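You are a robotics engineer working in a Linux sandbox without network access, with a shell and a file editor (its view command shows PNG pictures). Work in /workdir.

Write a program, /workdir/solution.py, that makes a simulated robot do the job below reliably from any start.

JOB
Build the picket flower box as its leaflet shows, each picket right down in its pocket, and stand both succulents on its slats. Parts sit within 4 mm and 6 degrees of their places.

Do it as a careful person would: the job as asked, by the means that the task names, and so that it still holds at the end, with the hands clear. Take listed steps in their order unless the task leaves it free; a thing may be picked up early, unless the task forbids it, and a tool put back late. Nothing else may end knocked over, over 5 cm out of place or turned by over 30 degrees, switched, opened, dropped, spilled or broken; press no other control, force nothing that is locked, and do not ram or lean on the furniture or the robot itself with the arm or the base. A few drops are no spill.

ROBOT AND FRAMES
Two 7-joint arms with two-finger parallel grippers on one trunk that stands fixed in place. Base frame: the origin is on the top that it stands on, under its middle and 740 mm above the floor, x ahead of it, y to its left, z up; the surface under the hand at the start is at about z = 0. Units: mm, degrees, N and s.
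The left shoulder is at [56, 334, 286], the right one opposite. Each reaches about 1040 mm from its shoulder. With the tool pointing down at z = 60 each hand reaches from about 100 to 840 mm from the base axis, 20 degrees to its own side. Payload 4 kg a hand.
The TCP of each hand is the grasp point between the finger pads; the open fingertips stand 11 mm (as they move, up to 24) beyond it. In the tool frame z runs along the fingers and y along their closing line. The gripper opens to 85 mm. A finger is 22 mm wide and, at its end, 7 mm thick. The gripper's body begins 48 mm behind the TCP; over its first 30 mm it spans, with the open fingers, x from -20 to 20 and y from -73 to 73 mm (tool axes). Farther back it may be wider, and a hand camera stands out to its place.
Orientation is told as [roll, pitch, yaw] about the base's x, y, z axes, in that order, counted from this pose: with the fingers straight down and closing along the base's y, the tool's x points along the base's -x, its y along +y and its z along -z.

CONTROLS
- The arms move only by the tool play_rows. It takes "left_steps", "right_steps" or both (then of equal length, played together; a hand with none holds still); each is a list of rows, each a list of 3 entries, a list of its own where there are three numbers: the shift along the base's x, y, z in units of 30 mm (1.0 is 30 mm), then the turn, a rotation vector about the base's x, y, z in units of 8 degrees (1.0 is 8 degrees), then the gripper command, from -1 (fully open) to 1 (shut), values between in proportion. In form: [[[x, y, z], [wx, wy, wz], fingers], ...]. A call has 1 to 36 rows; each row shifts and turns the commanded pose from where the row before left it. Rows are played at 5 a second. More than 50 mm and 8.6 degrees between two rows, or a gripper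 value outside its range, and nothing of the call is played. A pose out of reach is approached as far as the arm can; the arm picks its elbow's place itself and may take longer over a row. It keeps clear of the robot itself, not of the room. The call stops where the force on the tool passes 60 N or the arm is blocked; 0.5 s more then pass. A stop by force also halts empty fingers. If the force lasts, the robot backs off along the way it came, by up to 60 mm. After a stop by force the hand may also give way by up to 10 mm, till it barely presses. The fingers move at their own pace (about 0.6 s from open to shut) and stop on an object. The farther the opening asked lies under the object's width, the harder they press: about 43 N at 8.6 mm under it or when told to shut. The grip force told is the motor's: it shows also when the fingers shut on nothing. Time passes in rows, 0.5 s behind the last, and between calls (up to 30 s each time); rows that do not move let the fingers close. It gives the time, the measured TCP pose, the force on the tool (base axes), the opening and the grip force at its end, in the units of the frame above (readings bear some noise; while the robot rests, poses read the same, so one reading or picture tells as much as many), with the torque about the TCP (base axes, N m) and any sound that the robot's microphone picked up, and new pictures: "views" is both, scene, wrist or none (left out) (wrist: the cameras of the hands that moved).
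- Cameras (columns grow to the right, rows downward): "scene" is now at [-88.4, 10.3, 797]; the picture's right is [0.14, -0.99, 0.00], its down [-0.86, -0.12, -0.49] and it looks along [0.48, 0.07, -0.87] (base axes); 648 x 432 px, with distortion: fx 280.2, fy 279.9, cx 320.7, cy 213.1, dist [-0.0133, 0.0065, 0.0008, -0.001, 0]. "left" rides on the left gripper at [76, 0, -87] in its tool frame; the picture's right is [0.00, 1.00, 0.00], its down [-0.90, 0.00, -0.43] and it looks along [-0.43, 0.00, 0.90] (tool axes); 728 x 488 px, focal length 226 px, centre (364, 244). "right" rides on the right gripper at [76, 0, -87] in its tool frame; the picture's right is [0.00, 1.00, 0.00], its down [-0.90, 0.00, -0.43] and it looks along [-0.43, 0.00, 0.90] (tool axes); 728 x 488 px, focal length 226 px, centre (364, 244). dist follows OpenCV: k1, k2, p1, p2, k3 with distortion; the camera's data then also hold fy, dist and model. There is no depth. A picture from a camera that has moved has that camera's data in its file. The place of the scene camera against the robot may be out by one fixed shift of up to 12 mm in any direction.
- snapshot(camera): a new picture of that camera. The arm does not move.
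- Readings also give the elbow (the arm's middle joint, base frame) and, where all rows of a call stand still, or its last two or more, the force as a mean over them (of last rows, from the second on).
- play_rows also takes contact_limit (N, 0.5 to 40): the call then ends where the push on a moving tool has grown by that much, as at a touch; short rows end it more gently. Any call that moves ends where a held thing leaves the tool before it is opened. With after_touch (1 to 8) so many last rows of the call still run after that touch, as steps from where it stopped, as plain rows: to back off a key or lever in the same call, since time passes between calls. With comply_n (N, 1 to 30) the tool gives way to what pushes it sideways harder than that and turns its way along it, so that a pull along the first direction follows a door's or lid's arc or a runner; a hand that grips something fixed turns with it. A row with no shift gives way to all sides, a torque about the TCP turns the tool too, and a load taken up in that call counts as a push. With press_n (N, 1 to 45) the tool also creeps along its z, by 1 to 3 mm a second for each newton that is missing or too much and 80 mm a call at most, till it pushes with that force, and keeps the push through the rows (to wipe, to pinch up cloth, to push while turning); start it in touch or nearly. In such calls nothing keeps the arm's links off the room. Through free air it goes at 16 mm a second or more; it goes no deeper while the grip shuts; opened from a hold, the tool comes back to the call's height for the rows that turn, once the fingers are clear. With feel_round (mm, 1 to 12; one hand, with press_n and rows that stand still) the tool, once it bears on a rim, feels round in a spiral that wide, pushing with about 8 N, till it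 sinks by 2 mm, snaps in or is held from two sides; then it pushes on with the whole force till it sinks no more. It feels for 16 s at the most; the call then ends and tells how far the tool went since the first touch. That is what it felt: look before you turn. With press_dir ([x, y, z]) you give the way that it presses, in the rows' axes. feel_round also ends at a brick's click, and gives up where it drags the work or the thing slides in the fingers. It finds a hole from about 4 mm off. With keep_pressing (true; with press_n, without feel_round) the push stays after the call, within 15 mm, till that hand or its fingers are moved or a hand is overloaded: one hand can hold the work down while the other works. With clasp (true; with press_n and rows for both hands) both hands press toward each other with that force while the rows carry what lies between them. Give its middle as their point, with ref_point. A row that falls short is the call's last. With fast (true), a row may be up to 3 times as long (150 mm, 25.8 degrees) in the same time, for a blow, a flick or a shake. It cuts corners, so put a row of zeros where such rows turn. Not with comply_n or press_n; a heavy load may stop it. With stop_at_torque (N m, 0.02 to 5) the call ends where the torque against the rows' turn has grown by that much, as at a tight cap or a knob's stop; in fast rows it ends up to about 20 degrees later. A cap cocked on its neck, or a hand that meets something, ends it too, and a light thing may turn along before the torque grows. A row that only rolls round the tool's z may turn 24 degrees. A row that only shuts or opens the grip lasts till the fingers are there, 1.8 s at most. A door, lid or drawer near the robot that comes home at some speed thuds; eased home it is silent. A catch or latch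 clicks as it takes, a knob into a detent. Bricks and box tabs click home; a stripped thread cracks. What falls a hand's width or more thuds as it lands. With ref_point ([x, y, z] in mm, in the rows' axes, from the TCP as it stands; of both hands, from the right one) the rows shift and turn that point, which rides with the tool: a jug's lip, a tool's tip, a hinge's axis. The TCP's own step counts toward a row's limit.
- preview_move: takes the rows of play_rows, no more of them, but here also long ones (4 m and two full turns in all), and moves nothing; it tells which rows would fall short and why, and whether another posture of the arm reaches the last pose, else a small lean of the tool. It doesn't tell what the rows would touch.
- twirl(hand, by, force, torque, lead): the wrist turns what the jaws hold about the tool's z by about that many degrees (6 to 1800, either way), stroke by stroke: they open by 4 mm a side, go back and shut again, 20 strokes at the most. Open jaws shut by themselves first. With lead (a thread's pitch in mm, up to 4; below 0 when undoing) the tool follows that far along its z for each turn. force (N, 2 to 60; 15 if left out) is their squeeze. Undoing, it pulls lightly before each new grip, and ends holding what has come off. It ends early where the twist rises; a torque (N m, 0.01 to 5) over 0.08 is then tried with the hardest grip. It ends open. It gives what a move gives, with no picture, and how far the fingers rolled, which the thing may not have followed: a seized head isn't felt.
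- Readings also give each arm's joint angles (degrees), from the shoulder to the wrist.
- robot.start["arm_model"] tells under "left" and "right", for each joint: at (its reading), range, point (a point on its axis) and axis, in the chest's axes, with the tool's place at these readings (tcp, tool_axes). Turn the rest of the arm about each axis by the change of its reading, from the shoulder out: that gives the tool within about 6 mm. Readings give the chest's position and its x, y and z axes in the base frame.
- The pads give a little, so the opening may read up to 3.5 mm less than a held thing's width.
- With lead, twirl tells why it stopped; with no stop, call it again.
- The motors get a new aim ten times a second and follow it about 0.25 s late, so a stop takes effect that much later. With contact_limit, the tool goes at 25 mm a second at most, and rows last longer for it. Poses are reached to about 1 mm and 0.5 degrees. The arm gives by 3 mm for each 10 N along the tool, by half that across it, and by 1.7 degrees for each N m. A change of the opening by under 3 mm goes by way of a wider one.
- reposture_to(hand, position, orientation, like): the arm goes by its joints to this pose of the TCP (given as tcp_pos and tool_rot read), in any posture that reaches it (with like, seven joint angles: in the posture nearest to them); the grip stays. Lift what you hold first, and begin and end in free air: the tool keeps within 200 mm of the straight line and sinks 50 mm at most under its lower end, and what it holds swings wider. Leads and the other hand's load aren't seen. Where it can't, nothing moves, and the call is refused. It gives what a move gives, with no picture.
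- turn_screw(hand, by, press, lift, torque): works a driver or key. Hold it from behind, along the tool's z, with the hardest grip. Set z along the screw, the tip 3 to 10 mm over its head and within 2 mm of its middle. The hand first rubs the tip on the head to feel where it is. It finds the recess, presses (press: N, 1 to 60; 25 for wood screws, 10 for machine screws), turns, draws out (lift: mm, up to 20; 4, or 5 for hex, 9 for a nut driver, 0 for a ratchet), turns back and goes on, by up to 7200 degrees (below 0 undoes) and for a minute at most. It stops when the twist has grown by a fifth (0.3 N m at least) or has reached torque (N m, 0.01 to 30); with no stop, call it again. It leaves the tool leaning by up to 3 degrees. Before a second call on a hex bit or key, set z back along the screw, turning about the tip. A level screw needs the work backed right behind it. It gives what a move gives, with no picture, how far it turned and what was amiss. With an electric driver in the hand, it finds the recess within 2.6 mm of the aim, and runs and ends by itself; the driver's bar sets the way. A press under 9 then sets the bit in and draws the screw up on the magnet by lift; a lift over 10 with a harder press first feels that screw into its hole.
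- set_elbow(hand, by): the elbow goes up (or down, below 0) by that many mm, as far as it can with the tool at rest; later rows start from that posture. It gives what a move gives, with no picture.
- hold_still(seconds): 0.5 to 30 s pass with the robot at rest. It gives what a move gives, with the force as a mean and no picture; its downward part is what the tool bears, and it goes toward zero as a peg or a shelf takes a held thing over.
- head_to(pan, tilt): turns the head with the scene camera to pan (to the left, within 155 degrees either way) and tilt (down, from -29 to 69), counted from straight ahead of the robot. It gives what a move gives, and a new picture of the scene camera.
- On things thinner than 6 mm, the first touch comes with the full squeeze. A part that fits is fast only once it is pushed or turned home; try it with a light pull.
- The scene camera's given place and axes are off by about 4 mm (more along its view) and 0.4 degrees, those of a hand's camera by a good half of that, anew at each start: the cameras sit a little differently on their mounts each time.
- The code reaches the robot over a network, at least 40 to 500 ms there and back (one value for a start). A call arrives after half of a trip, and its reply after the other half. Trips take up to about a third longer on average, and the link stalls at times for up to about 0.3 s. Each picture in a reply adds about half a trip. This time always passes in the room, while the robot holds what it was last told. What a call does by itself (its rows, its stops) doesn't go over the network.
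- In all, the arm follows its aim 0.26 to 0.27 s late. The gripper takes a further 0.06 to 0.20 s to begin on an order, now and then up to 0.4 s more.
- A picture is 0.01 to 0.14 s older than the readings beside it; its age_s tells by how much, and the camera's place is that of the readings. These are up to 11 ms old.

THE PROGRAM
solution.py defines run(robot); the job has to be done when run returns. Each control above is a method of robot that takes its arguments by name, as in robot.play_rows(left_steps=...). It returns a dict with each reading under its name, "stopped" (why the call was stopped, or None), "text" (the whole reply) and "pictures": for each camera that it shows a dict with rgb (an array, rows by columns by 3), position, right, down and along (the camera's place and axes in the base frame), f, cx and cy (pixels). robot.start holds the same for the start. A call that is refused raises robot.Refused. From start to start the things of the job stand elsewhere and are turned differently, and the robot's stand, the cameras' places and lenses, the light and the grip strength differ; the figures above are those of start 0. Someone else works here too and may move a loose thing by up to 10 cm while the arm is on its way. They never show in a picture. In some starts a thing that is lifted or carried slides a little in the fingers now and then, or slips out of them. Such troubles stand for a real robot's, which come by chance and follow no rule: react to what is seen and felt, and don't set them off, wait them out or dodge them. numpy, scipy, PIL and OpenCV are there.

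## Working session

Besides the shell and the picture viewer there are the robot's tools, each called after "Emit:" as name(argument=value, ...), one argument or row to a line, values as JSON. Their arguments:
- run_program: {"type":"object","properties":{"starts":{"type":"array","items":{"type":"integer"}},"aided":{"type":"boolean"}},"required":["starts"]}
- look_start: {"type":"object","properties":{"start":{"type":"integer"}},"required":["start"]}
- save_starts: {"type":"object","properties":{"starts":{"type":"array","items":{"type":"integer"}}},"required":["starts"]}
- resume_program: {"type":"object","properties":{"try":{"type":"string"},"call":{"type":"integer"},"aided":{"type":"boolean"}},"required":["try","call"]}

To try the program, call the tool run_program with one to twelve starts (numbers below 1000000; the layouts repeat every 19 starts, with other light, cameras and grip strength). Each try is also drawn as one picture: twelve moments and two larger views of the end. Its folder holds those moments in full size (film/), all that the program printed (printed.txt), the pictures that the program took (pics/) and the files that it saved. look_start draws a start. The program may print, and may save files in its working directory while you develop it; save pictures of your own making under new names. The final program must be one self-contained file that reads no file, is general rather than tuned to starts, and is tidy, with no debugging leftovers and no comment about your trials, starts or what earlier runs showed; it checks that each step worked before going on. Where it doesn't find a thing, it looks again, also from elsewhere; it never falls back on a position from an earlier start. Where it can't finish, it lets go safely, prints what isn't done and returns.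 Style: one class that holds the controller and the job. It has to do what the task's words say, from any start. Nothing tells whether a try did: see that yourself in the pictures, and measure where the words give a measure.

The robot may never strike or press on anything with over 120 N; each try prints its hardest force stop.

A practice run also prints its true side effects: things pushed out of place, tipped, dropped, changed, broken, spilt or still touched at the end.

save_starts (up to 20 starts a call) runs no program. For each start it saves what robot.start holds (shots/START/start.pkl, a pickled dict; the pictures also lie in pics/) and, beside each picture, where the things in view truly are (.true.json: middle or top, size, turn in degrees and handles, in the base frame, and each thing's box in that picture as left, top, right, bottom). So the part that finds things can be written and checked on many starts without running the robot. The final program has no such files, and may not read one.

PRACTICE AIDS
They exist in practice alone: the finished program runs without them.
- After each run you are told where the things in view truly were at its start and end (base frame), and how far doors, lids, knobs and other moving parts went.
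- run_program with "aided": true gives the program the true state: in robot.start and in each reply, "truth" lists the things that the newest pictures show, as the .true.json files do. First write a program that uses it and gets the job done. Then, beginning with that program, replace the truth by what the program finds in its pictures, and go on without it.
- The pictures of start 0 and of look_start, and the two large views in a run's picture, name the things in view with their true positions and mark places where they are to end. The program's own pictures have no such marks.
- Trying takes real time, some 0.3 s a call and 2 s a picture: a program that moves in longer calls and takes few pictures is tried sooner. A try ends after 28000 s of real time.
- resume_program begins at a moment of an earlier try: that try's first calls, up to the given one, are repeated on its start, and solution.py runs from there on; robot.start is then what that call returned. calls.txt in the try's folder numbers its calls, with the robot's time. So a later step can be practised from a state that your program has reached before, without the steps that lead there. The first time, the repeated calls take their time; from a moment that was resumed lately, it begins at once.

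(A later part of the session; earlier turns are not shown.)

```bash
cd /workdir && sed -n 262,276p src/d_job.py; echo ......; sed -n 520,931p src/d_job.py
```

```text
        seeds = grid_poses([shift(z=z) for z in (-10, -5, 0, 5, 10)], offsets, offsets, (-3, -1, 1, 3))
        for height, yaw in ((230, 0), (190, 90), (190, 180), (210, 135), (190, 45), (250, 90), (220, 0), (230, 180)):
            self.travel(hand, shift(z=height) @ spin("z", yaw * SIDE[hand]) @ DOWN @ shift(x=-15), FULL_OPENING)
            view = self.look(hand)
            pose, support, _ = max((fit(frame, seed, [view], [], (4, 4, 4, 0, 0, 2))
                                    for seed in locate(frame, seeds, [view], (1.5, 1.5, 2, 0, 0, 1))),
                                   key=lambda result: result[1])
            if support > 0.75:
                views.append(view)
                sightings.append(pose)
            if len(views) < 3:
                continue
            slopes = np.vstack([np.c_[np.eye(3, 2), -view["pose"][:3, :3]] for view in views])
            x, y, *error = np.linalg.lstsq(slopes, np.hstack([pose[:3, 3] for pose in sightings]), rcond=None)[0]
            fitted = [{**view, "pose": view["pose"] @ shift(*error)} for view in views]
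......
            if self.room(hand, show) > -2 and self.route(hand, self.parking(hand), over, take[2], memo[hand]) \
                    and self.route(hand, take[1], show, width, memo[hand], (kind, inv(grip))):
                best = {"cost": extra + take[0] + leave[0], "part": part, "hand": hand, "grip": grip, "width": width,
                        "opening": take[2], "release": leave[2], "place": place, "target": target}
        return best

    def free_spots(self, part, attitude, yaws, count):
        """Seats for a part on the board or the table, well clear of all else and spread out, the nearest first."""
        kind, standing = part["kind"], self.standing(BOARD_TOP, part)
        poses = grid_poses([attitude], np.arange(-170, 171, 48), np.arange(-560, 561, 40), yaws)
        poses = poses[np.argsort(np.linalg.norm(middle_of(kind, poses)[:, :2] - middle_of(kind, part["pose"])[:2]
                                                - (120, 0), axis=1), kind="stable")]
        spots, stack = [], MODELS[kind]["stack"]
        for pose in poses:
            points = moved(pose, stack["points"][::10])
            if on_board(points, -10).all():
                pose = shift(z=BOARD_TOP) @ pose
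            elif on_board(points, 25).any():
                continue
            apart = all(np.linalg.norm((pose - spot["pose"])[:3, 3]) > (60 if kind == "pot" else 130)
                        or np.abs(pose - spot["pose"])[:3, :3].max() > 0.1 for spot in spots)
            if apart and gap_between(stack, pose, standing, 36.0) > 35:
                spots.append(seat(kind, pose))
            if len(spots) == count:
                break
        return spots

    def stages(self, part):
        """Lists of seats where a part can be put down the right way up, the safest first."""
        kind = part["kind"]
        if kind == "pot":
            return [self.free_spots(part, resting(kind)[0], [0], 10)]
        others = stacked(self.solids(part))
        slots = [slot for slot in rack_seats(kind) if kind != "slat" and not overlaps(kind, slot["pose"], others)]
        return [slots, self.free_spots(part, resting(kind)[0], range(0, 180, 45), 32)]

    def detour(self, part, place):
        """The first of several moves that take a part to its seat by way of other places, or None."""
        memo, stages = {}, self.stages(part)

        def first_move(start, spots, goes_on):
            moves = filter(None, (self.transfer(part, start, spot, memo) for spot in spots))
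            return next((move for move in sorted(moves, key=lambda move: move["cost"])
                         if goes_on(move["place"]["pose"])), None)

        def via_stage(start):
            moves = (first_move(start, spots, lambda pose: self.transfer(part, pose, place, memo)) for spots in stages)
            return next(filter(None, moves), None)

        moves = (first_move(part["pose"], self.free_spots(part, attitude, range(0, 360, 45), 40), via_stage)
                 for attitude in resting(part["kind"])[1:])
        return via_stage(part["pose"]) or next(filter(None, moves), None)

    # ------------------------------------------------------------ handling

    def over(self, part, tool, opening):
        """The pose on the way out from a grip at which the fingers have just left the part."""
        way = self.way_out(tool)
        top = moved(part["pose"], MODELS[part["kind"]]["stack"]["points"])[:, 2].max()
        tips = moved(tool, gripper_stack(round(opening))["points"])[:, 2].min()
        return shift(*way * min(130.0, (top + 18 - tips) / way[2])) @ tool

    def pick(self, move):
        """Takes a part after a last look at it. Tells whether it did; the part may have been moved."""
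        part, hand, opening = move["part"], move["hand"], move["opening"]
        planned = part["pose"] @ move["grip"]
        self.travel(hand, self.over(part, planned, opening), opening)
        expected = dict(part)
        if not self.confirm(part, [self.look(hand)]):
            # A part that the searches from above keep finding here is just hard to make out from close by.
            self.doubted.append(expected["pose"])
            if sum(self.is_at(expected, pose, 4.0, 6.0) for pose in self.doubted) < 3:
                return False
            part.update(expected)
        tool = min((part["pose"] @ twin @ move["grip"] for twin in SYMMETRIES[part["kind"]]),
                   key=lambda tool: np.linalg.norm(turn_between(tool, planned)))
        if self.clearance(hand, tool, opening, self.obstacles(hand, part)) < 0.3:
            return False
        self.aim(hand, self.over(part, tool, opening), tolerance=1.5)
        if self.glide(hand, tool, 4.0, contact_limit=6):
            part["lost"] = True
            raise RuntimeError("the fingers met something on the way down")
        self.aim(hand, tool, tolerance=0.6)
        self.set_fingers(hand, 0.0)
        if not -4.5 < self.gap(hand) - move["width"] < 2.5:
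            part["lost"] = True
            self.set_fingers(hand, opening)
            raise RuntimeError("the fingers did not close on the part")
        error = inv(tool) @ self.tool(hand)
        self.in_hand = inv(shift(error[0, 3], 0, error[2, 3]) @ spin("y", turn_between(np.eye(4), error)[1])) \
            @ inv(tool) @ part["pose"]
        part.update(width=move["width"], seat=None, felt=False)
        self.held = part
        in_frame = (np.abs(part["pose"][:2, 3]) < (85, 114)).all()
        if self.lift(hand, 48 if part["spread"] == SLOTTED else 15, 5.0, contact_limit=5 if in_frame else 20):
            self.release(hand, opening)
            raise RuntimeError("the part is stuck")
        return True

    def sink(self, hand, target, height, step, limit):
        """Lowers the held part to a height over its target, or to a touch; gives the height it came to."""
        def above():
            return (self.tool(hand) @ self.in_hand - target)[2, 3]
        self.lift(hand, height - above(), step, contact_limit=limit)
        return above()

    def measure(self, hand, show, with_frame=True):
        """Carries the held part to a pose and looks how it sits in the fingers."""
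        self.travel(hand, show @ inv(self.in_hand))
        view = self.look(hand)
        self.track_load(hand, view)
        if with_frame:
            self.track_frame(view)

    def can_hold(self, hand, pose):
        """Whether the hand can bring the held part to a pose."""
        tool = pose @ inv(self.in_hand)
        return self.room(hand, tool) > -4 and self.clearance(hand, tool, self.gap(hand), self.obstacles(hand)) >= 0

    def note_touch(self, hand, surplus):
        """Takes in that the held part touched down while it was thought to be that much higher."""
        tool = self.tool(hand)
        self.in_hand = inv(tool) @ shift(z=-surplus) @ tool @ self.in_hand
        self.held["felt"] = True

    def put(self, hand, place, target):
        """Brings the held part down into a seat, by sight and by touch. Tells whether it is to be let go there."""
        as_taken = self.in_hand
        step = self.set_down if not place["depth"] else self.lay_in if place["kind"] == "slat" else self.slot_in
        for attempt, (x, y, yaw) in enumerate(TRIALS if place["depth"] else TRIALS[:3]):
            show = self.show_pose(self.held, place, target)
            self.measure(hand, self.plain_ground(hand, show) if step == self.lay_in else show,
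                         attempt or step != self.slot_in)
            if step == self.slot_in and attempt % 5 == 2:
                self.in_hand = as_taken @ shift(0, *(inv(as_taken) @ self.in_hand)[1:3, 3])
            if not self.can_hold(hand, target):
                return False
            if step(hand, place, target @ shift(x, y) @ spin("z", yaw), attempt):
                return True
        return False

    def set_down(self, hand, place, target, attempt):
        """Lowers the held part on to a level surface; a touch at the wrong height shows that it sits otherwise."""
        self.aim(hand, shift(z=12) @ target @ inv(self.in_hand), self.in_hand[:3, 3], 0.7)
        height = self.sink(hand, target, -12, 1.2, 4)
        self.note_touch(hand, height)
        return abs(height) < 3 + 2.5 * attempt

    def slot_in(self, hand, place, target, attempt):
        """Lowers the held picket into a slot or pocket, keeping off the pocket's high inner wall at first."""
        depth, point = place["depth"], self.in_hand[:3, 3]
        away = np.sign(place["aside"]) * (depth == POCKET_RIM - POCKET_FLOOR)
        tool = shift(*-away * (0.7 if attempt else 0.2)) @ target @ inv(self.in_hand)
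        for start, end, offset, tolerance, step in (((self.tool(hand) - tool)[2, 3], depth + 13, 1.5, 1.0, 5.0),
                                                    (depth + 13, depth + 5, 1.7, 0.7, 3.0),
                                                    (depth + 4, depth - 14, 0.0, 0.35, 1.2)):
            self.aim(hand, shift(*offset * away + start * UP) @ tool, point, tolerance)
            height = self.sink(hand, target, end, step, 5)
            if self.state["stopped"] and height > depth - 12:
                if height < depth + 7 or attempt % 2:
                    self.note_touch(hand, height - depth)
                return False
        self.sink(hand, target, 6, 5.0, 12)
        height = self.sink(hand, target, -14, 1.2, 4)
        for _ in range(3):
            if height > 6:
                height = self.sink(hand, target, -14, 1.2, 12)
        return height < 12 or self.lift(hand, depth + 10 - height, 3.0, contact_limit=4)

    def plain_ground(self, hand, show):
        """The pose nearest to the given one at which the camera sees an end of the held slat against a plain ground."""
        eye = moved(inv(self.in_hand), CAMERA)
        end = np.sign(self.in_hand[0, 0]) * SLAT_LENGTH / 2
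        sight = moved(self.in_hand, (end, 0, SLAT_THICKNESS)) - CAMERA
        marks = [(x + (end if sight[0] < 0.35 * sight[2] else -end), y, 7) for x in (-12, 0, 12) for y in (-6, 6)]
        for offset in (0, 15, -15, 30, -30, 45, -45, 60, -60):
            pose = show @ shift(offset)
            rays = moved(pose, marks) - moved(pose, eye)
            if np.ptp(rays[:, 2] * first_hit(moved(pose, eye), rays, self.solids())) < 1 and self.can_hold(hand, pose) \
                    and gap_between(MODELS["slat"]["stack"], pose, self.solids()) > 15:
                return pose
        return show

    def lay_in(self, hand, place, target, attempt):
        """Lays the held slat into its notches; a press on the rims beside them first levels it and tells its height."""
        rims = shift(6 * np.sign(target[0, 3]), 0, place["depth"]) @ target
        self.aim(hand, shift(z=14) @ rims @ inv(self.in_hand), tolerance=1.5)
        surprise = abs(self.sink(hand, rims, -13, 1.5, 10))
        if surprise > 11:
            return False
        tool = self.tool(hand)
        pose, pads = tool @ self.in_hand, shift(*moved(inv(self.in_hand), (0, 0, 12)))
        pose = pose @ pads @ spin("y", np.degrees(np.arcsin(pose[2, 0]))) @ inv(pads)
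        self.in_hand = inv(tool) @ shift(z=rims[2, 3] - pose[2, 3]) @ pose
        self.lift(hand, 4, 5.0)
        if surprise > 3.5 and attempt % 2 == 0:
            return False
        self.aim(hand, shift(z=place["depth"] + 3) @ target @ inv(self.in_hand), self.in_hand[:3, 3])
        height = self.sink(hand, target, -5, 1.2, 6)
        if 2 <= height < 6 and self.slide_home(hand, target[:3, 0]):
            height = self.sink(hand, target, -5, 1.2, 6)
        return abs(height) < 2

    def slide_home(self, hand, way):
        """Slides a slat that has only one end in its notch until that end meets the wall. Tells whether it did."""
        way = way * (1 if np.cross(self.state[hand + "_torque"], UP) @ way > 0 else -1)
        self.lift(hand, 1.0)
        return any(self.glide(hand, shift(*reach * way) @ self.tool(hand), 0.6, contact_limit=3) for reach in (7, -15))

    def release(self, hand, opening):
        """Lets go of the held part and draws the fingers off it."""
        part, self.held = self.held, None
        part["pose"] = self.tool(hand) @ self.in_hand
        self.set_fingers(hand, opening)
        self.glide(hand, self.over(part, self.tool(hand), opening), 10.0)

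    def carry_out(self, move):
        """Picks, puts down, lets go and checks by sight where the part has come to rest."""
        part, hand, place = move["part"], move["hand"], move["place"]
        self.setbacks.append((hand, part["pose"] @ move["grip"]))
        if not self.pick(move):
            return
        self.setbacks[-1] = (hand, move["target"] @ move["grip"])
        if not self.put(hand, place, move["target"]):
            raise RuntimeError("the part did not go into its place")
        self.setbacks.pop()
        self.release(hand, move["release"])
        part.update(pose=move["target"], seed=move["target"], spread=SLOTTED if place["depth"] else
                    ROUND if part["kind"] == "pot" and lean(move["target"]) < 1 else LEVEL)
        if any(place is final for final in self.seats):
            part["seat"] = place
            self.inspect([part], hand)
        else:
            self.confirm(part, [self.look(hand)])

    def inspect(self, parts, hand):
        """Looks into the box. A part stays counted as placed only if a view shows it in its seat."""
        for point, yaws in (((0, 0), (180, 0)), ((0, 50), (90, 60, 120)), ((0, -50), (270, 240, 300))):
            views = self.look_down(point, 270.0, hand, yaws) if parts else []
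            if views:
                self.track_frame(views[0])
                parts = [part for part in parts if not self.is_seated(part, views)]
        for part in parts:
            part.update(seat=None, lost=True)

    def is_seated(self, part, views):
        """Whether the views fit a part in its seat, and better than one that stands a little beside or above it."""
        kind, pose, others = part["kind"], part["seat"]["pose"], self.solids(part)
        if kind == "pot":
            spread, rivals = ROUND, [spin("z", angle)[:3, 0] * 4 for angle in range(0, 360, 90)]
        else:
            spread, rivals = (1.5, 1.5, 1.5, 1.5, 1.5, 1), [6 * UP, 12 * UP] * (kind != "slat")
        fits = [match(kind, shift(*offset) @ pose, spread, views, others) for offset in [0 * UP, *rivals]]
        marks = [support + 0.1 * self.is_at({"kind": kind, "pose": seen}, pose, 3.0, 4.0) for seen, support, _ in fits]
        seen, support, tint = fits[np.argmax(marks)]
        return support > (0.77 if kind == "slat" else 0.62) and tint > 0.25 \
            and self.is_at({"kind": kind, "pose": seen}, pose, TOLERANCE[kind], 2.0 if kind == "slat" else 4.0)

    def rub(self, part, point, ways):
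        """Presses shut fingertips on a part at a point and slides them to offsets from it; tells whether it could."""
        above = np.array([*point[:2], 300.0])
        top = above - 300 * UP * first_hit(above, [-300 * UP], solids_of(part["kind"], part["pose"]))[0]
        ends, options = [0 * UP, *ways], []
        for hand, yaw, tilt in itertools.product(SIDE, range(0, 360, 30), range(-45, 46, 15)):
            tool = shift(*top) @ spin("z", yaw) @ DOWN @ spin("y", tilt) @ shift(z=-fingertip(0))
            if min(self.room(hand, shift(*end + z * UP) @ tool) for end in ends for z in (0, 120)) > 0:
                span = np.linalg.norm(moved(self.site[hand], top) - SHOULDER[hand])
                options.append((abs(tilt) + 0.02 * span, hand, tool))
        obstacles = {hand: self.obstacles(hand, part) for hand in SIDE}
        for _, hand, tool in sorted(options, key=lambda option: option[0]):
            if all(self.clearance(hand, shift(*end + z * UP) @ tool, 0, obstacles[hand]) > 2
                   for end in ends for z in (0, 30, 60, 100, 140)):
                self.travel(hand, shift(z=30) @ tool, 0.0)
                part["lost"] = True
                if self.lift(hand, -38, 2.0, contact_limit=4):
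                    stops = [shift(*end) @ self.tool(hand) for end in ends]
                    strokes = [pose for a, b in zip(stops, stops[1:]) for pose in paced(straight(a, b), 3.0)]
                    self.follow(hand, stops[:1] * 8 + strokes, press_n=8, press_dir=[0, 0, -1])
                self.lift(hand, 60)
                return True
        return False

    def settle(self, part):
        """Slides a slat that rides on the edges of its notches down into them. Tells whether it was tried."""
        if not any(place["kind"] == part["kind"] == "slat" and self.is_at(part, place["pose"], 8.0, 28.0)
                   for place in self.seats):
            return False
        high_end = max(moved(part["pose"], [(55 * end, 0, SLAT_THICKNESS) for end in BOTH]), key=lambda end: end[2])
        downhill = np.sign(part["pose"][0, 2])
        return self.rub(part, high_end, np.array([(4, 0, 0), (6, 4, 0), (8, -4, 0)]) * (downhill, 1, 1))

    def drag(self, part):
        """Slides a part that the fingers can't get round into the open; a slat on its edge is rolled over that way."""
        kind, pose = part["kind"], part["pose"]
        others = self.standing(pose[2, 3] + 2, part)

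        def gap_after(way):
            return gap_between(MODELS[kind]["stack"], shift(*way) @ pose, others, 120.0)

        now, on_edge = gap_after(0 * UP), kind == "slat" and lean(pose) > 45
        ways = [length * spin("z", angle)[:3, 0] for length in (25, 45) for angle in range(0, 360, 30)]
        ways = [way for way in ways if (abs(way @ pose[:3, 0]) < 15 if on_edge else now < 90)]
        for way in sorted(ways, key=lambda way: 0.3 * np.linalg.norm(way) - min(gap_after(way), now + 30)):
            if min(gap_after(share * way) for share in (0.3, 0.6, 1)) >= min(now, 5.0) - 1 \
                    and self.rub(part, middle_of(kind, pose), [way]):
                return
        part["lost"] = True
        raise RuntimeError("the " + NAMES[kind] + " can't be reached")

    def recover(self):
        """After a failed step: puts down what the hand holds, opens it and raises it."""
        hand, part = self.hand, self.held
        if part:
            self.lift(hand, 50, 5.0, contact_limit=15)
            kind, obstacles = part["kind"], self.obstacles(hand)
            for places in self.stages(part) + [self.free_spots(part, attitude, range(0, 360, 45), 24)
                                               for attitude in resting(kind)[1:]]:
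                for place, twin in itertools.product(places, SYMMETRIES[kind]):
                    tool = shift(z=8) @ place["pose"] @ twin @ inv(self.in_hand)
                    if self.room(hand, tool) > 5 and tool[2, 2] < -0.3 \
                            and self.free_stance(hand, [(0, tool)], part["width"], obstacles):
                        if self.put(hand, place, place["pose"] @ twin) or not place["depth"]:
                            return self.let_go()
                        break
            self.let_go()
        elif hand and self.tool(hand)[2, 3] < 220:
            self.set_fingers(hand, max(self.opening[hand], min(FULL_OPENING, self.gap(hand) + 10)))
            self.lift(hand, 40, 5.0, contact_limit=15)

    def let_go(self):
        """Lowers the held part, if there is one, on to what lies under it; it has to be looked for again."""
        if self.held:
            self.held["lost"] = True
            self.lift(self.hand, -self.tool(self.hand)[2, 3], 2.5, contact_limit=4)
            self.release(self.hand, self.gap(self.hand) + 10)

    # ------------------------------------------------------------ the job

    def is_filled(self, place):
        return any(part["seat"] is place for part in self.parts)

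    def advance(self, place):
        """Makes one move towards filling a seat."""
        kind = place["kind"]
        for part in [part for part in self.parts if part["lost"]]:
            self.hunt(part)
            for other in self.seats:
                if other["kind"] == part["kind"] and self.is_at(part, other["pose"], TOLERANCE[other["kind"]], 2.0):
                    part.update(seat=other, pose=other["pose"])
        if self.is_filled(place):
            return
        loose = [part for part in self.parts if part["kind"] == kind and not part["seat"]]
        if not loose:
            self.parts.append(missing(kind))
            return
        inside = [part for part in loose if (np.abs(middle_of(kind, part["pose"])[:2]) < (110, 140)).all()]
        tumbled = [part for part in loose if part["spread"] == TUMBLED]
        for group in [inside] if inside else [tumbled, loose]:
            moves = [self.transfer(part, part["pose"], place, {}) for part in group]
            move = min(filter(None, moves), default=None, key=lambda move: move["cost"]
                       + 0.05 * np.linalg.norm((move["part"]["pose"] - place["pose"])[:3, 3]))
            move = move or next(filter(None, (self.detour(part, place) for part in group)), None)
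            if move:
                return self.carry_out(move)
        stuck = (inside or tumbled or loose)[0]
        if not self.settle(stuck):
            self.drag(stuck)

    def fill(self, place):
        for _ in range(16):
            if self.is_filled(place):
                return
            try:
                if self.held:
                    self.recover()
                self.advance(place)
            except self.troubles:
                with contextlib.suppress(*self.troubles):
                    self.recover()
        if not self.is_filled(place):
            raise RuntimeError("a " + NAMES[place["kind"]] + " could not be put in its place")

    def prepare(self):
        """Finds the bench and brings both arms to their parking places, elbows up."""
        self.find_bench()
        for hand in SIDE:
            base = self.site[hand] @ self.tool(hand)
            self.glide(hand, shift(min(0, 440 - base[0, 3]), 0, max(0, 370 - base[2, 3])) @ self.tool(hand))
            self.reposture(hand, self.parking(hand))
        self.find_leaflet()

    def run(self):
        try:
            self.prepare()
            self.survey()
            for place in self.seats:
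                self.fill(place)
            self.inspect([part for part in self.parts if part["seat"]], self.hand)
            for place in self.seats:
                self.fill(place)
        except self.troubles as trouble:
            print("Stopped early:", trouble)
        for step in (self.let_go, self.park):
            with contextlib.suppress(*self.troubles):
                step()
        for place in self.seats:
            if not self.is_filled(place):
                print("Not done: the %s at x %.0f, y %.0f of the frame" % (NAMES[place["kind"]], *place["pose"][:2, 3]))


def run(robot):
    FlowerBox(robot).run()
```

```bash
cd /workdir && cat src/a_geometry.py
```

```text
"""Builds the picket flower box and stands the two succulents on its slats.

Every part has a solid model. Its pose is found by matching the model's edges to the pictures;
grips and routes are chosen by testing them against the same models and the arms' joint ranges.
Lengths are in mm and angles in degrees; a pose is a 4 x 4 matrix.
"""
import contextlib
import functools
import itertools

import cv2
import numpy as np
from scipy.ndimage import gaussian_filter1d
from scipy.spatial import ConvexHull
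from scipy.spatial.transform import Rotation

UP = np.array([0.0, 0.0, 1.0])


# ---------------------------------------------------------------- poses and solids

def spin(axis, degrees):
    """Pose that turns about the x, y or z axis."""
    c, s = np.cos(np.radians(degrees)), np.sin(np.radians(degrees))
    i, j = {"x": (1, 2), "y": (2, 0), "z": (0, 1)}[axis]
    pose = np.eye(4)
    pose[i, i], pose[i, j], pose[j, i], pose[j, j] = c, -s, s, c
    return pose


def shift(x=0.0, y=0.0, z=0.0):
    pose = np.eye(4)
    pose[:3, 3] = x, y, z
    return pose


def nudge(change):
    """Pose from a shift and a rotation vector, six numbers in all."""
    pose = shift(*change[:3])
    pose[:3, :3] = cv2.Rodrigues(np.radians(np.asarray(change[3:], float)))[0]
    return pose


def inv(pose):
    back = np.eye(4)
    back[:3, :3] = pose[:3, :3].T
    back[:3, 3] = -pose[:3, :3].T @ pose[:3, 3]
    return back


def moved(pose, points):
    return np.asarray(points) @ pose[:3, :3].T + pose[:3, 3]


def placed(pose, point):
    """The pose's orientation at another point."""
    out = pose.copy()
    out[:3, 3] = point
    return out


def turn_between(a, b):
    """Rotation vector, in base axes, that takes orientation a to b."""
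    return Rotation.from_matrix(b[:3, :3] @ a[:3, :3].T).as_rotvec(degrees=True)


def lean(pose):
    """Angle of the pose's z axis from the vertical line."""
    return np.degrees(np.arccos(min(1.0, abs(pose[2, 2]))))


def heading(vector):
    return np.degrees(np.arctan2(vector[1], vector[0]))


def along(a, b, spacing, most=200):
    count = int(np.clip(round(np.linalg.norm(np.subtract(b, a)) / spacing), 1, most))
    return np.add(a, np.outer((np.arange(count) + 0.5) / count, np.subtract(b, a)))


def solid(corners, spacing=3.0, most=200):
    """Convex body: its corners, its face planes, and points on its edges with the faces there."""
    corners = np.array(corners, float)
    hull = ConvexHull(corners)
    _, first, face = np.unique(np.round(hull.equations, 4) + 0.0, axis=0, return_index=True,
                               return_inverse=True)
    planes, face = hull.equations[first], face.ravel()
    points, tangents, faces = [], [], []
    for i, neighbours in enumerate(hull.neighbors):
        for k, j in enumerate(neighbours):
            if face[i] < face[j]:
                a, b = corners[np.delete(hull.simplices[i], k)]
                points.append(along(a, b, spacing, most))
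                tangents += [(b - a) / np.linalg.norm(b - a)] * len(points[-1])
                faces += [(face[i], face[j])] * len(points[-1])
    corners = corners[hull.vertices]
    return {"corners": corners, "planes": planes, "points": np.vstack(points),
            "tangents": np.array(tangents), "faces": np.array(faces),
            "low": corners.min(0), "high": corners.max(0)}


def block(xs, ys, zs, spacing=5.0, most=200):
    return solid(list(itertools.product(xs, ys, zs)), spacing, most)


def turned(profile, sides=12, spacing=8.0):
    """Convex body of revolution about z, from (radius, z) pairs."""
    angles = np.arange(sides) * 2 * np.pi / sides
    return solid([(r * np.cos(a), r * np.sin(a), z) for r, z in profile for a in angles], spacing)


def posed(bodies, pose):
    out = []
    for body in bodies:
        corners, normals = moved(pose, body["corners"]), body["planes"][:, :3] @ pose[:3, :3].T
        out.append({"corners": corners, "points": moved(pose, body["points"]),
                    "planes": np.c_[normals, body["planes"][:, 3] - normals @ pose[:3, 3]],
                    "tangents": body["tangents"] @ pose[:3, :3].T, "faces": body["faces"],
                    "low": corners.min(0), "high": corners.max(0)})
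    return out


def stacked(bodies):
    """Several solids in the form that the distance and sight tests take."""
    return {"planes": np.vstack([b["planes"] for b in bodies]).astype(np.float32),
            "starts": np.cumsum([0] + [len(b["planes"]) for b in bodies[:-1]]),
            "points": np.vstack([np.vstack([b["points"], b["corners"]]) for b in bodies]),
            "low": np.min([b["low"] for b in bodies], axis=0),
            "high": np.max([b["high"] for b in bodies], axis=0)}


def distances(points, stack):
    """Distance of each point from the nearest solid; below 0 inside one."""
    if len(points) > 4000:
        return np.concatenate([distances(batch, stack) for batch in np.array_split(points, len(points) // 4000 + 1)])
    planes = stack["planes"]
    signed = planes[:, :3] @ np.asarray(points, np.float32).T + planes[:, 3:]
    return np.maximum.reduceat(signed, stack["starts"]).min(0)


def gap_between(stack, pose, bodies, limit=20.0):
    """Clearance, up to limit, between stacked solids at a pose and a list of solids."""
    points = moved(pose, stack["points"])
    low, high, back, least = points.min(0) - limit, points.max(0) + limit, inv(pose), limit
    for body in bodies:
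        if (body["low"] > high).any() or (body["high"] < low).any():
            continue
        near = points[((points > body["low"] - least) & (points < body["high"] + least)).all(1)]
        if len(near):
            least = min(least, (body["planes"][:, :3] @ near.T + body["planes"][:, 3:]).max(0).min())
        theirs = moved(back, np.vstack([body["points"], body["corners"]]))
        theirs = theirs[((theirs > stack["low"] - least) & (theirs < stack["high"] + least)).all(1)]
        if len(theirs):
            least = min(least, distances(theirs, stack).min())
    return float(least)


def first_hit(eye, rays, bodies, swell=0.0):
    """How many times its own length each ray runs until it enters a solid grown by swell."""
    nearest = np.full(len(rays), np.inf, np.float32)
    rays = np.asarray(rays, np.float32).T
    for body in bodies:
        planes = body["planes"].astype(np.float32)
        rate = planes[:, :3] @ rays
        rate[np.abs(rate) < 1e-6] = 1e-6
        cross = (swell - planes[:, :3] @ eye - planes[:, 3]).astype(np.float32)[:, None] / rate
        enter = np.where(rate < 0, cross, 0).max(0)
        leave = np.where(rate > 0, cross, np.inf).min(0)
        nearest = np.where((enter < leave) & (enter < nearest), enter, nearest)
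    return nearest


def relief(bodies):
    """A function that gives the height of the solids' tops under points."""
    eye = np.array([0.0, 0.0, 1e5])
    grid = np.dstack([*np.meshgrid(np.arange(-400, 500, 4.0), np.arange(-700, 700, 4.0), indexing="ij"),
                      np.zeros((225, 350))])
    tops = (eye[2] * (1 - first_hit(eye, grid.reshape(-1, 3) - eye, bodies).astype(float))).clip(0).reshape(225, 350)
    return lambda points: tops[((points[..., 0] + 402) // 4).astype(int).clip(0, 224),
                               ((points[..., 1] + 702) // 4).astype(int).clip(0, 349)]


# ---------------------------------------------------------------- the robot's shape and reach

SIDE = {"left": 1, "right": -1}
OTHER = {"left": "right", "right": "left"}
DOWN = np.diag([-1.0, 1.0, -1.0, 1.0])
SHOULDER = {hand: np.array([60.0, 330.0 * side, 286.0]) for hand, side in SIDE.items()}
UPPER_ARM, FOREARM, WRIST_TO_TCP, LINK_RADIUS = 420.8, 314.4, 309.5, 48.0
FULL_OPENING = 85.0
CAMERA = np.array([76.0, 0.0, -87.0])


def fingertip(opening):
    """How far the fingertips stand beyond the TCP."""
    return np.sqrt(57.5 ** 2 - (opening / 2 - 5.5) ** 2) - 33.0


def link(a, b, radius, half_width):
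    ring = radius * np.array([(np.cos(t), np.sin(t)) for t in np.arange(8) * np.pi / 4])
    return solid([(x, *point) for x in (-half_width, half_width)
                  for point in np.vstack([ring + a, ring + b])], 9.0)


@functools.lru_cache(maxsize=None)
def gripper(opening):
    """Solids of a gripper at an opening, in the tool frame; the camera's housing comes last."""
    half, tip = opening / 2, fingertip(opening)
    pivot = np.array([half + 7.5, tip - 44.5])
    knuckle = pivot + (18.0, -6.5)
    crank = np.array([56.0 + 0.1 * opening, -64.0 - 0.24 * opening])
    pad = [(x, half + y, tip - z) for x in (-11, 11) for y in (0, 7) for z in (0, 37.5)]
    back = [(x, half + y, tip - z) for x in (-7.5, 7.5)
            for y, z in ((7, 5), (11, 8), (13.5, 14), (14, 40), (7, 40))]
    finger = [solid(pad, 5.0), solid(back, 6.0), link(pivot, knuckle, 6.0, 13.0),
              link(pivot, (13.2, -77.5), 6.0, 19.5), link(knuckle, crank, 6.5, 14.0),
              link(crank, (30.6, -83.5), 7.0, 10.0)]
    palm = solid([(x, side * y, z) for x in (-16, 16) for side in (-1, 1)
                  for y, z in ((17, -48), (37, -78), (37, -100))], 8.0)
    return (finger + posed(finger, spin("z", 180))
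            + [palm, turned([(39, -99), (41, -180)], spacing=15.0),
               block((30, 74), (-48, 48), (-172, -138), 12.0),
               solid([(x, y, z) for y in (-13, 13) for x, z in
                      ((66, -92), (88, -81), (99, -103), (77, -114), (35, -126), (35, -113))], 8.0)])


@functools.lru_cache(maxsize=None)
def gripper_stack(opening):
    return stacked(gripper(opening))


def posture(hand, tool):
    """Joint angles, elbow and wrist of an arm that holds the tool pose with its elbow up."""
    wrist = tool[:3, 3] - WRIST_TO_TCP * tool[:3, 2]
    line = wrist - SHOULDER[hand]
    span = np.clip(np.linalg.norm(line), UPPER_ARM - FOREARM + 1, UPPER_ARM + FOREARM - 0.01)
    bend = np.degrees(np.arccos((span ** 2 - UPPER_ARM ** 2 - FOREARM ** 2) / (2 * UPPER_ARM * FOREARM)))
    lift = np.degrees(np.arctan2(np.hypot(*line[:2]), line[2])
                      - np.arccos((UPPER_ARM ** 2 + span ** 2 - FOREARM ** 2) / (2 * UPPER_ARM * span)))
    upper = spin("z", heading(line)) @ spin("y", lift)
    rest = inv(upper @ spin("y", bend)) @ tool
    roll = heading(rest[:3, 2])
    pitch = np.degrees(np.arccos(np.clip(rest[2, 2], -1, 1)))
    twist = heading(-(spin("y", -pitch) @ spin("z", -roll) @ rest)[:3, 0])
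    side = SIDE[hand]
    joints = np.array([-side * heading(line), lift, 0.0, bend, side * roll, pitch, side * twist])
    return joints, SHOULDER[hand] + UPPER_ARM * upper[:3, 2], wrist


def tool_at(hand, joints):
    """The tool pose that belongs to joint angles given by posture."""
    side = SIDE[hand]
    return (shift(*SHOULDER[hand]) @ spin("z", -side * joints[0]) @ spin("y", joints[1]) @ shift(z=UPPER_ARM)
            @ spin("y", joints[3]) @ shift(z=FOREARM) @ spin("z", side * joints[4]) @ spin("y", joints[5])
            @ spin("z", side * joints[6] + 180) @ shift(z=WRIST_TO_TCP))


def joint_room(hand, tool):
    """Degrees left to the nearest bound of the ranges in which the arm moves calmly."""
    joints, _, wrist = posture(hand, tool)
    return min(130 - abs(joints[0]), 110 - joints[1], 140 - joints[3], joints[3] - 25, 140 - abs(joints[4]),
               112 - joints[5], joints[5] - 15, 158 - abs(joints[6]),
               (np.hypot(*(wrist - SHOULDER[hand])[:2]) - 110) / 4)


def arm_line(hand, tool, elbow):
    """The ends of an arm's links, from its foot to the gripper."""
    return np.array([SHOULDER[hand] * (1, 1, 0), SHOULDER[hand], elbow,
                     tool[:3, 3] - WRIST_TO_TCP * tool[:3, 2], tool[:3, 3] - 170 * tool[:3, 2]])


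def tube(a, b):
    ball = np.array([p for p in itertools.product((-1, 0, 1), repeat=3) if np.abs(p).sum() == 2]) * 0.8
    return solid(np.vstack([a + LINK_RADIUS * ball, b + LINK_RADIUS * ball]), 30.0)


def crowds_column(points):
    """Whether points of a gripper, in the base frame, lie in the room kept free round the arms' feet."""
    low = points[points[:, 2] < 330]
    return any((np.hypot(*(low - shoulder)[:, :2].T) < 70).any() for shoulder in SHOULDER.values())


def crowds_arm(hand, tool, points):
    """Whether points of a carried part, in the base frame, come near the foot, shoulder or upper arm."""
    upper_arm = along(SHOULDER[hand], posture(hand, tool)[1], 30.0)
    return (np.hypot(*(points - SHOULDER[hand])[:, :2].T) < np.where(points[:, 2] < 200, 51, 85)).any() \
        or np.linalg.norm(points[::4, None] - upper_arm, axis=2).min() < 85


def straight(start, end):
    """The straight way between two poses, as a function of the share of the way."""
    turn = turn_between(start, end)
    return lambda share: placed(nudge(np.r_[0, 0, 0, share * turn]) @ start,
                                start[:3, 3] + share * (end[:3, 3] - start[:3, 3]))


def paced(way, step):
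    """Poses along a way, at most step apart, that set off and arrive gently."""
    marks = [way(share) for share in np.linspace(0, 1, 13)]
    pace = max(max(np.linalg.norm(b[:3, 3] - a[:3, 3]) / step, np.linalg.norm(turn_between(a, b)) / 7.5)
               for a, b in zip(marks, marks[1:]))
    count = max(1, int(np.ceil(12 * pace)))
    lengths = np.ones(count) if count < 3 else np.r_[0.4, 0.75, np.ones(count - 2), 0.7, 0.35]
    return [way(share) for share in np.cumsum(lengths) / lengths.sum()]
```

```bash
cd /workdir && cat src/b_models.py; cat dev/tail.py; cat dev/off.py
```

```text
# ---------------------------------------------------------------- the kit

BOARD_TOP, RACK_TOP, POCKET_FLOOR, POCKET_RIM, NOTCH_SEAT, NOTCH_RIM = 12.0, 38.0, 22.0, 64.0, 66.0, 74.0
PICKET_LENGTH = {"green": 170.0, "pine": 142.0, "white": 116.0}
PICKET_WIDTH, PICKET_THICKNESS, PICKET_POINT = 50.0, 12.0, 24.0
SLAT_LENGTH, SLAT_WIDTH, SLAT_THICKNESS = 175.0, 28.0, 14.0
POT_RADIUS, POT_HEIGHT = 28.5, 56.0
RACK_Y, RACK_SLOTS = 205.0, (-71.0, -13.0, 45.0, 103.0, 161.0)
BOARD_X, BOARD_Y = (-115.0, 205.0), (-380.0, 380.0)
TABLE_X, TABLE_Y = (-385.0, 455.0), (-675.0, 675.0)
BOTH = (-1, 1)


def model(bodies, colour, foliage=(), rims_from=None):
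    """What the cameras can match of a thing: points on its edges and on its faces, in mixed order.

    With rims_from, only the level edges from that height up, where the top drops away, are kept.
    """
    solids = [*bodies, *foliage]
    whole, edges, skin = stacked(solids), [], []
    for body in bodies:
        points, tangents, faces = body["points"], body["tangents"], body["faces"]
        free = distances(points, whole) > -0.2
        if rims_from is not None:
            across = np.cross(tangents, UP)
            drop = np.max([distances(points + side * across - UP, whole) for side in BOTH], axis=0)
            free &= (points[:, 2] >= rims_from) & (np.abs(tangents[:, 2]) < 0.1) & (drop > 0.5) \
                & (distances(points + UP, whole) > -0.1)
        edges.append(np.c_[points, tangents, body["planes"][faces].reshape(-1, 8)][free])
        for face, plane in enumerate(body["planes"]):
            rim = points[(faces == face).any(1)]
            inner = rim + 0.5 * (rim.mean(0) - rim)
            inner = inner[distances(inner + 2 * plane[:3], whole) > 1.0]
            skin.append(np.c_[inner, np.tile(plane, (len(inner), 1))])
    mix = np.random.default_rng(0).permutation
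    return {"bodies": solids, "stack": whole, "colour": colour, "middle": (whole["low"] + whole["high"]) / 2,
            "edges": mix(np.vstack(edges)), "skin": mix(np.vstack(skin))}


def picket(kind):
    """The origin is the middle of the foot; x runs along the width and z up to the point."""
    length, half = PICKET_LENGTH[kind], PICKET_WIDTH / 2
    shape = [(-half, 0), (half, 0), (-half, length - PICKET_POINT), (half, length - PICKET_POINT), (0, length)]
    return model([solid([(x, y * PICKET_THICKNESS / 2, z) for x, z in shape for y in BOTH], 1.6, 26)], kind)


def slat(bevel=0.0):
    """The origin is the middle of the underside; x runs along the length. The bevels, if any, are left out."""
    return model([block((-SLAT_LENGTH / 2, SLAT_LENGTH / 2), (-SLAT_WIDTH / 2, SLAT_WIDTH / 2),
                        (bevel, SLAT_THICKNESS - bevel), 1.4, 32)], "slat")


def pot():
    """Body, collar, soil and plant. The origin is the middle of the base; z runs up to the plant."""
    profiles = ([(19.9, 0), (26.5, 42)], [(28.1, 42), (POT_RADIUS, POT_HEIGHT)],
                [(24.9, POT_HEIGHT - 2), (24.9, POT_HEIGHT)])
    return model([turned(profile, 32, 4.0) for profile in profiles], "clay",
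                 [turned([(24, POT_HEIGHT - 1), (24, 63), (10, 72)], 8)])


def frame():
    """The origin lies on the table under the frame's middle; y runs along its long sides."""
    def span(sign, a, b):
        return sign * a, sign * b

    def part(xs, ys, top, bottom=POCKET_FLOOR):
        return block(xs, ys, (bottom, top), 3.0)

    bodies = [part((-75.6, 75.6), (-105, 105), POCKET_FLOOR, BOARD_TOP)]
    for a in BOTH:
        bodies += [part(span(a, 75.6, 84.5), (-114, 114), POCKET_RIM, BOARD_TOP),
                   part((-75.6, 75.6), span(a, 105, 114), POCKET_RIM, BOARD_TOP),
                   part(span(a, 52, 62), (-91.5, 91.5), NOTCH_RIM),
                   part((-52, 52), span(a, 79.5, 88.5), NOTCH_SEAT),
                   part((-52, 52), span(a, 88.5, 91.5), NOTCH_RIM),
                   part((-7.9, 7.9), span(a, 79.5, 88.5), NOTCH_RIM, NOTCH_SEAT),
                   part((-3.5, 3.5), span(a, 91.5, 105), POCKET_RIM)]
        for b in BOTH:
            bodies += [part(span(a, 62, 75.6), span(b, 25.8, 32.8), POCKET_RIM),
                       part(span(a, 62, 75.6), span(b, 84.4, 105), POCKET_RIM),
                       part(span(a, 55.1, 62), span(b, 91.5, 105), POCKET_RIM),
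                       part(span(a, 38, 52), span(b, 79.5, 88.5), NOTCH_RIM, NOTCH_SEAT)]
    return model(bodies, "pine", rims_from=POCKET_RIM)


def rack():
    """The origin lies on the table, level with the frame's middle; x runs along the rack."""
    ends = [-96.5, *(x + side * 6.8 for x in RACK_SLOTS for side in BOTH), 187.0]
    bodies = [block((ends[0], ends[-1]), (a * 25.8, a * 36), (BOARD_TOP, RACK_TOP), 3.0) for a in BOTH]
    bodies += [block(xs, (-25.8, 25.8), (BOARD_TOP, RACK_TOP), 3.0) for xs in zip(ends[::2], ends[1::2])]
    return model(bodies, "pine", rims_from=RACK_TOP)


def leaflet():
    """The folded card; the origin lies on the table under its ridge, which runs along y."""
    return model([solid([(side * x, y, z) for x, z in ((96.5, 0), (1, 265)) for side in BOTH for y in (-210, 210)],
                        10.0)], None)


MODELS = {**{kind: picket(kind) for kind in PICKET_LENGTH}, "slat": slat(), "slat core": slat(1.3), "pot": pot(),
          "frame": frame(), "rack": rack(), "leaflet": leaflet(),
          "board": model([block(BOARD_X, BOARD_Y, (0, BOARD_TOP), 10.0)], None, rims_from=BOARD_TOP)}


def resting(kind):
    """The attitudes in which a part can rest on a level surface, its middle over the origin."""
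    if kind == "pot":
        turns = [np.eye(4), spin("y", 79)]
    elif kind == "slat":
        turns = [np.eye(4), spin("x", 90)]
    else:
        turns = [np.eye(4), spin("x", 90), spin("y", 90)]
    thing = MODELS[kind]
    return [shift(*-moved(turn, thing["middle"])[:2], -moved(turn, thing["stack"]["points"])[:, 2].min()) @ turn
            for turn in turns]


def solids_of(kind, pose):
    return posed(MODELS[kind]["bodies"], pose)


def overlaps(kind, pose, stack):
    """Whether a part at a pose would stand several millimetres deep in the stacked solids."""
    skin = MODELS[kind]["skin"][:300]
    return distances(moved(pose, skin[:, :3] - 3 * skin[:, 3:6]), stack).min() < -1.5


def is_propped(kind, pose, bodies):
    """Whether a part at a pose touches something higher than its lowest point, and sinks into nothing."""
    stack = MODELS[kind]["stack"]
    lowest = moved(pose, stack["points"])[:, 2].min()
    return gap_between(stack, pose, bodies) > -4 \
        and gap_between(stack, pose, [body for body in bodies if body["high"][2] > lowest + 4]) < 4


def middle_of(kind, pose):
    return pose[..., :3, :3] @ MODELS[kind]["middle"] + pose[..., :3, 3]


def seat(kind, pose, depth=0.0, aside=(0, 0)):
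    """A place for a part: its pose, how deep it sinks in there, and the step from there to bare board."""
    return {"kind": kind, "pose": pose, "depth": depth, "aside": np.array([*aside, 0.0])}


def missing(kind):
    """A part that has yet to be found."""
    return {"kind": kind, "pose": np.eye(4), "lost": True, "seat": None}


def leaflet_seats():
    """The places of the parts, in the order of the leaflet's steps."""
    deep, across = POCKET_RIM - POCKET_FLOOR, spin("z", 90)
    return ([seat("slat", shift(23 * a, 0, NOTCH_SEAT) @ across, NOTCH_RIM - NOTCH_SEAT) for a in (1, -1)]
            + [seat("green", shift(68.8 * a, 0, POCKET_FLOOR) @ across, deep, (32 * a, 0)) for a in (1, -1)]
            + [seat("pine", shift(68.8 * a, 58.6 * b, POCKET_FLOOR) @ across, deep, (32 * a, 0))
               for b in (-1, 1) for a in (1, -1)]
            + [seat("white", shift(29.3 * a, 98.3 * b, POCKET_FLOOR), deep, (0, 40 * b)) for b in (1, -1) for a in BOTH]
            + [seat("pot", shift(0, 40 * b, NOTCH_SEAT + SLAT_THICKNESS)) for b in (1, -1)])


def rack_seats(kind):
    return [seat(kind, shift(x, RACK_Y * side, BOARD_TOP) @ spin("z", 90), RACK_TOP - BOARD_TOP, (0, 80 * side))
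            for side in BOTH for x in RACK_SLOTS]


def on_board(points, margin=0.0):
    return (points[..., 0] > BOARD_X[0] - margin) & (points[..., 0] < BOARD_X[1] + margin) \
        & (np.abs(points[..., 1]) < BOARD_Y[1] + margin)


RACKS = [body for side in BOTH for body in solids_of("rack", shift(y=RACK_Y * side))]
CLEATS = [block((a * 55, a * 95), (b * 85, b * 124.5), (BOARD_TOP, 24), 10.0) for a in BOTH for b in BOTH]
SURROUNDINGS = [block(TABLE_X, TABLE_Y, (-40, 0), 400.0),
                block((-900, 900), (TABLE_Y[1], TABLE_Y[1] + 300), (-40, 1200), 400.0),
                block((TABLE_X[1], TABLE_X[1] + 300), (-1200, 900), (-40, 200), 400.0)]
BENCH = MODELS["board"]["bodies"] + RACKS + CLEATS


# ---------------------------------------------------------------- ways to hold the parts

def grips(kind):
    """Ways to hold a part: a cost, the tool's pose in the part's frame, the width held, and whether it is exact.

    Only an exact grip guides the part well enough to put it into notches.
    """
    over = spin("x", 180)

    def grip(cost, point, turn, width, back=0.0, exact=True):
        return {"cost": cost, "pose": shift(*point) @ turn @ shift(z=-back), "width": width, "exact": exact}

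    def corner(width, tilt):
        """How far the pads reach beyond the TCP in a direction that leans from the tool's axis."""
        return fingertip(width) * abs(np.cos(np.radians(tilt))) + 11 * abs(np.sin(np.radians(tilt)))

    if kind == "pot":
        return ([grip(0, (0, 0, POT_HEIGHT - 4), over @ spin("y", tilt), 2 * POT_RADIUS - 0.5)
                 for tilt in range(-135, 136, 15)]
                + [grip(80, (0, 0, 12), over @ spin("y", side * tilt), 44.5, 9.0)
                   for side in BOTH for tilt in range(45, 121, 15)])
    if kind == "slat":
        return [grip(0.5 * abs(x) + 15 * rise, (x - 18 * np.sin(np.radians(tilt)), 0, corner(SLAT_WIDTH, tilt) + rise),
                     over @ spin("y", tilt), SLAT_WIDTH, exact=abs(x) <= 20 and rise < 3)
                for x in range(-60, 61, 10) for tilt in range(-36, 37, 12) for rise in (2.5, 6)]
    length, edgewise = PICKET_LENGTH[kind], spin("z", 90) @ over
    sideways = [side * tilt for side in BOTH for tilt in range(45, 136, 15)]
    return ([grip(0, (0, 0, length - 22), over @ spin("y", tilt), PICKET_THICKNESS) for tilt in range(-36, 37, 12)]
            + [grip(40, (0, 0, z), over @ spin("y", tilt), PICKET_THICKNESS, 12.0)
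               for z in (length - 35, length / 2, 25) for tilt in sideways]
            + [grip(90 - 10 * depth + 0.2 * abs(length - 45 - z), (0, 0, z), edgewise @ spin("y", tilt), PICKET_WIDTH,
                    (corner(PICKET_WIDTH, 90 - abs(tilt)) - depth) / abs(np.sin(np.radians(tilt))))
               for z in (length - 45, length / 2, 25) for tilt in sideways for depth in (4, 1.5)])


KINDS = ("green", "pine", "white", "slat", "pot")
GRIPS = {kind: grips(kind) for kind in KINDS}
SYMMETRIES = {kind: [spin("z", yaw) for yaw in range(0, 360, 15 if kind == "pot" else 180)] for kind in KINDS}


# ================================================================ DEV ONLY
import re as _re, pickle, time, traceback, copy
np.set_printoptions(suppress=True, precision=1, linewidth=220)
LOG, TRACE, SHORT = [], [], []
def _six(p): return np.r_[p[:3,3],Rotation.from_matrix(p[:3,:3]).as_rotvec(degrees=True)].round(1)
def _fmt(x):
    if isinstance(x,np.ndarray): return str(_six(x)) if x.shape==(4,4) else str(x) if x.size<10 else 'arr'
    if isinstance(x,dict):
        if 'image' in x: return 'view%d'%x.get('n',-1)
        if 'grip' in x: return 'move(%s %s cost %.0f grip %s open %.0f/%.0f to %s)'%(x['hand'],_fmt(x['part']),x['cost'],_fmt(inv(x['grip'])),x['opening'],x['release'],_fmt(x['target']))
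        if 'lost' in x: return '<%s %s %s%s%s>'%(x['kind'],_fmt(x['pose']),{LEVEL:'L',ROUND:'R',SLOTTED:'S',TUMBLED:'T'}.get(x.get('spread')),' LOST'*bool(x['lost']),' seated'*bool(x['seat']))
        if 'depth' in x: return 'seat(%s %s)'%(x['kind'],x['pose'][:3,3])
        return '{..}'
    if isinstance(x,(list,tuple)): return '['+', '.join(map(_fmt,x))+']' if len(x)<7 else '[%d]'%len(x)
    if isinstance(x,float): return '%.2f'%x
    return str(x)
class Proxy:
    def __init__(s,r): s.r=r; s.Refused=r.Refused; s.start=r.start; s.n=0; s.truth=None
    def __getattr__(s,name):
        f=getattr(s.r,name)
        def g(**k):
            s.n+=1
            st=f(**k)
            if 'text' in st and name!='snapshot':
                extra=[l for l in st['text'].split('\n') if not l.startswith(('left_','right_','clock','chest','head','left joints','right joints','scene','truth'))]
                extra=[l[:150] for l in extra if l.strip()]
                if extra: TRACE.append('        !! %d %s %s'%(s.n,name,extra))
                if st['stopped'] and 'contact_limit' not in k: SHORT.append('%d STOP %s'%(s.n,str(st['stopped'])[:90]))
            if name=='snapshot': s.truth=st.get('truth'); s.pic=st['pictures'][k['camera']]
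            return st
        return g
DEPTH=[0]
def _trace(name,after=None):
    f=getattr(FlowerBox,name)
    def g(s,*a,**k):
        TRACE.append('  '*DEPTH[0]+'%d %s(%s)'%(s.robot.n,name,', '.join(map(_fmt,a))));at=len(TRACE)-1;DEPTH[0]+=1;t=time.process_time()
        try: r=f(s,*a,**k)
        except Exception as e:
            TRACE[at]+=' RAISED %s'%e
            if not getattr(e,'told',0): e.told=1; SHORT.append('%d %s RAISED %s'%(s.robot.n,name,str(e)[:140]))
            raise
        finally: DEPTH[0]-=1
        t=time.process_time()-t
        TRACE[at]+=' -> %s %s%s'%(_fmt(r),after(s,a,r) if after else '',' cpu%.0f'%t if t>3 else '')
        if name in('hunt','drag','detour','settle') or (name in('pick','put','is_seated') and not r): SHORT.append(_re.sub(r'\s+',' ',TRACE[at])[:130])
        return r
    setattr(FlowerBox,name,g)
_look=FlowerBox.look
def look(s,cam):
    v=_look(s,cam);v['n']=len(LOG);p=dict(s.robot.pic);p['rgb']=cv2.imencode('.png',p['rgb'])[1]
    LOG.append(dict(cam=cam,call=s.robot.n,pic=p,truth=s.robot.truth,st={k:x for k,x in s.state.items() if k not in('pictures','truth')},
        job=copy.deepcopy({k:x for k,x in s.__dict__.items() if k not in('robot','state','fixed','troubles')}),extra=s.fixed[-2:]))
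    return v
FlowerBox.look=look
_q=lambda s,a,r:'q'+str(np.round(s.state[a[0]+'_joint angles']).astype(int))
for _n,_a in dict(find_bench=None,calibrate=lambda s,a,r:_fmt([s.site[a[0]],s.mount[a[0]]]),survey=None,spot=None,plain_ground=None,lay_in=lambda s,a,r:_fmt(s.in_hand),hunt=lambda s,a,r:_fmt(a[0]),
    confirm=lambda s,a,r:_fmt(a[0]),inspect=None,is_seated=None,pick=lambda s,a,r:'gap %.1f'%s.gap(a[0]['hand']),put=None,release=None,drag=lambda s,a,r:_fmt(a[0]),settle=None,rub=None,detour=None,recover=None,fill=None,
    travel=_q,reposture=_q,track_load=lambda s,a,r:_fmt(s.in_hand),track_frame=lambda s,a,r:_fmt(s.site['left']),
    sink=lambda s,a,r:'off %s F %s T %s'%((s.tool(a[0])@s.in_hand-a[1])[:2,3],s.state[a[0]+'_contact_force'],s.state[a[0]+'_torque'])).items(): _trace(_n,_a)
_match=match
def match(kind,pose,spread,views,others):
    r=_match(kind,pose,spread,views,others)
    if r[1]>0.55: TRACE.append('  '*DEPTH[0]+'judge(%s %s) %s %.2f %.2f'%(kind,[v.get('n') for v in views],_fmt(r[0]),r[1],r[2]))
    return r
def run(robot):
    job=FlowerBox(Proxy(robot))
    try:
        SCRIPT(job)
    except Exception:
        SHORT.append(traceback.format_exc()[-900:])
    finally:
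        with contextlib.suppress(Exception): job.look('scene')
        pickle.dump(LOG,open('log.pkl','wb')); open('trace.txt','w').write('\n'.join(TRACE))
        print('\n'.join(SHORT[:14])); print('calls',job.robot.n,'clock',job.state['clock'],'probes',sum('track_load' in t for t in TRACE))
def SCRIPT(job): job.run()
# offline: rebuild a job from a log entry
import sys,os,time,json,pickle,copy
sys.path[:0]=['/workdir/dev']
from util import load,loadlog,sheet
for f in ('a_geometry','b_models','c_vision','d_job'): exec(compile(open(f'/workdir/src/{f}.py').read(),f,'exec'))
np.set_printoptions(suppress=True,precision=2,linewidth=200)
def six(p): return np.r_[p[:3,3],Rotation.from_matrix(p[:3,:3]).as_rotvec(degrees=True)].round(1)
class FakeRobot:
    class Refused(Exception): pass
    def __init__(s,l): s.l=l; s.start=l['st']
    def snapshot(s,camera): return {'pictures':{camera:s.l['pic']}}
def jobof(l):
    j=FlowerBox(FakeRobot(l)); j.__dict__.update(copy.deepcopy(l['job'])); j.fixed=j.fixed+list(l["extra"]); return j
def viewat(l,ref=None):
    j=jobof(l)
    if ref is not None: j.site,j.mount,j.wood=ref.site,ref.mount,ref.wood
    return j.look(l['cam'])
def draw(v,items,s=2,others=(),col=(0,255,255)):
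    im=cv2.resize((v['image']**1.3*255).astype(np.uint8),None,fx=s,fy=s,interpolation=cv2.INTER_CUBIC)
    for kind,pose in items:
        t=MODELS[kind]
        for u in project(v,moved(pose,t['edges'][visible_edges(v,t,pose,others),:3]))[0]:
            cv2.circle(im,(int(((u[0]+.5)*s-.5)*16),int(((u[1]+.5)*s-.5)*16)),10,col,-1,cv2.LINE_AA,4)
    return im
KIND={'tall green picket':'green','bare pine picket':'pine','short white picket':'white','pot slat':'slat','potted succulent':'pot'}
def trueparts(l):
    site=l['job']['site']['left']
    return [(KIND[t['name']],np.array(t['centre'])-site[:3,3],t['yaw'],t['size']) for t in l['truth'] or [] if t['name'] in KIND]
def LOG(run): return loadlog(f'/workdir/runs/{run}/log.pkl')
```

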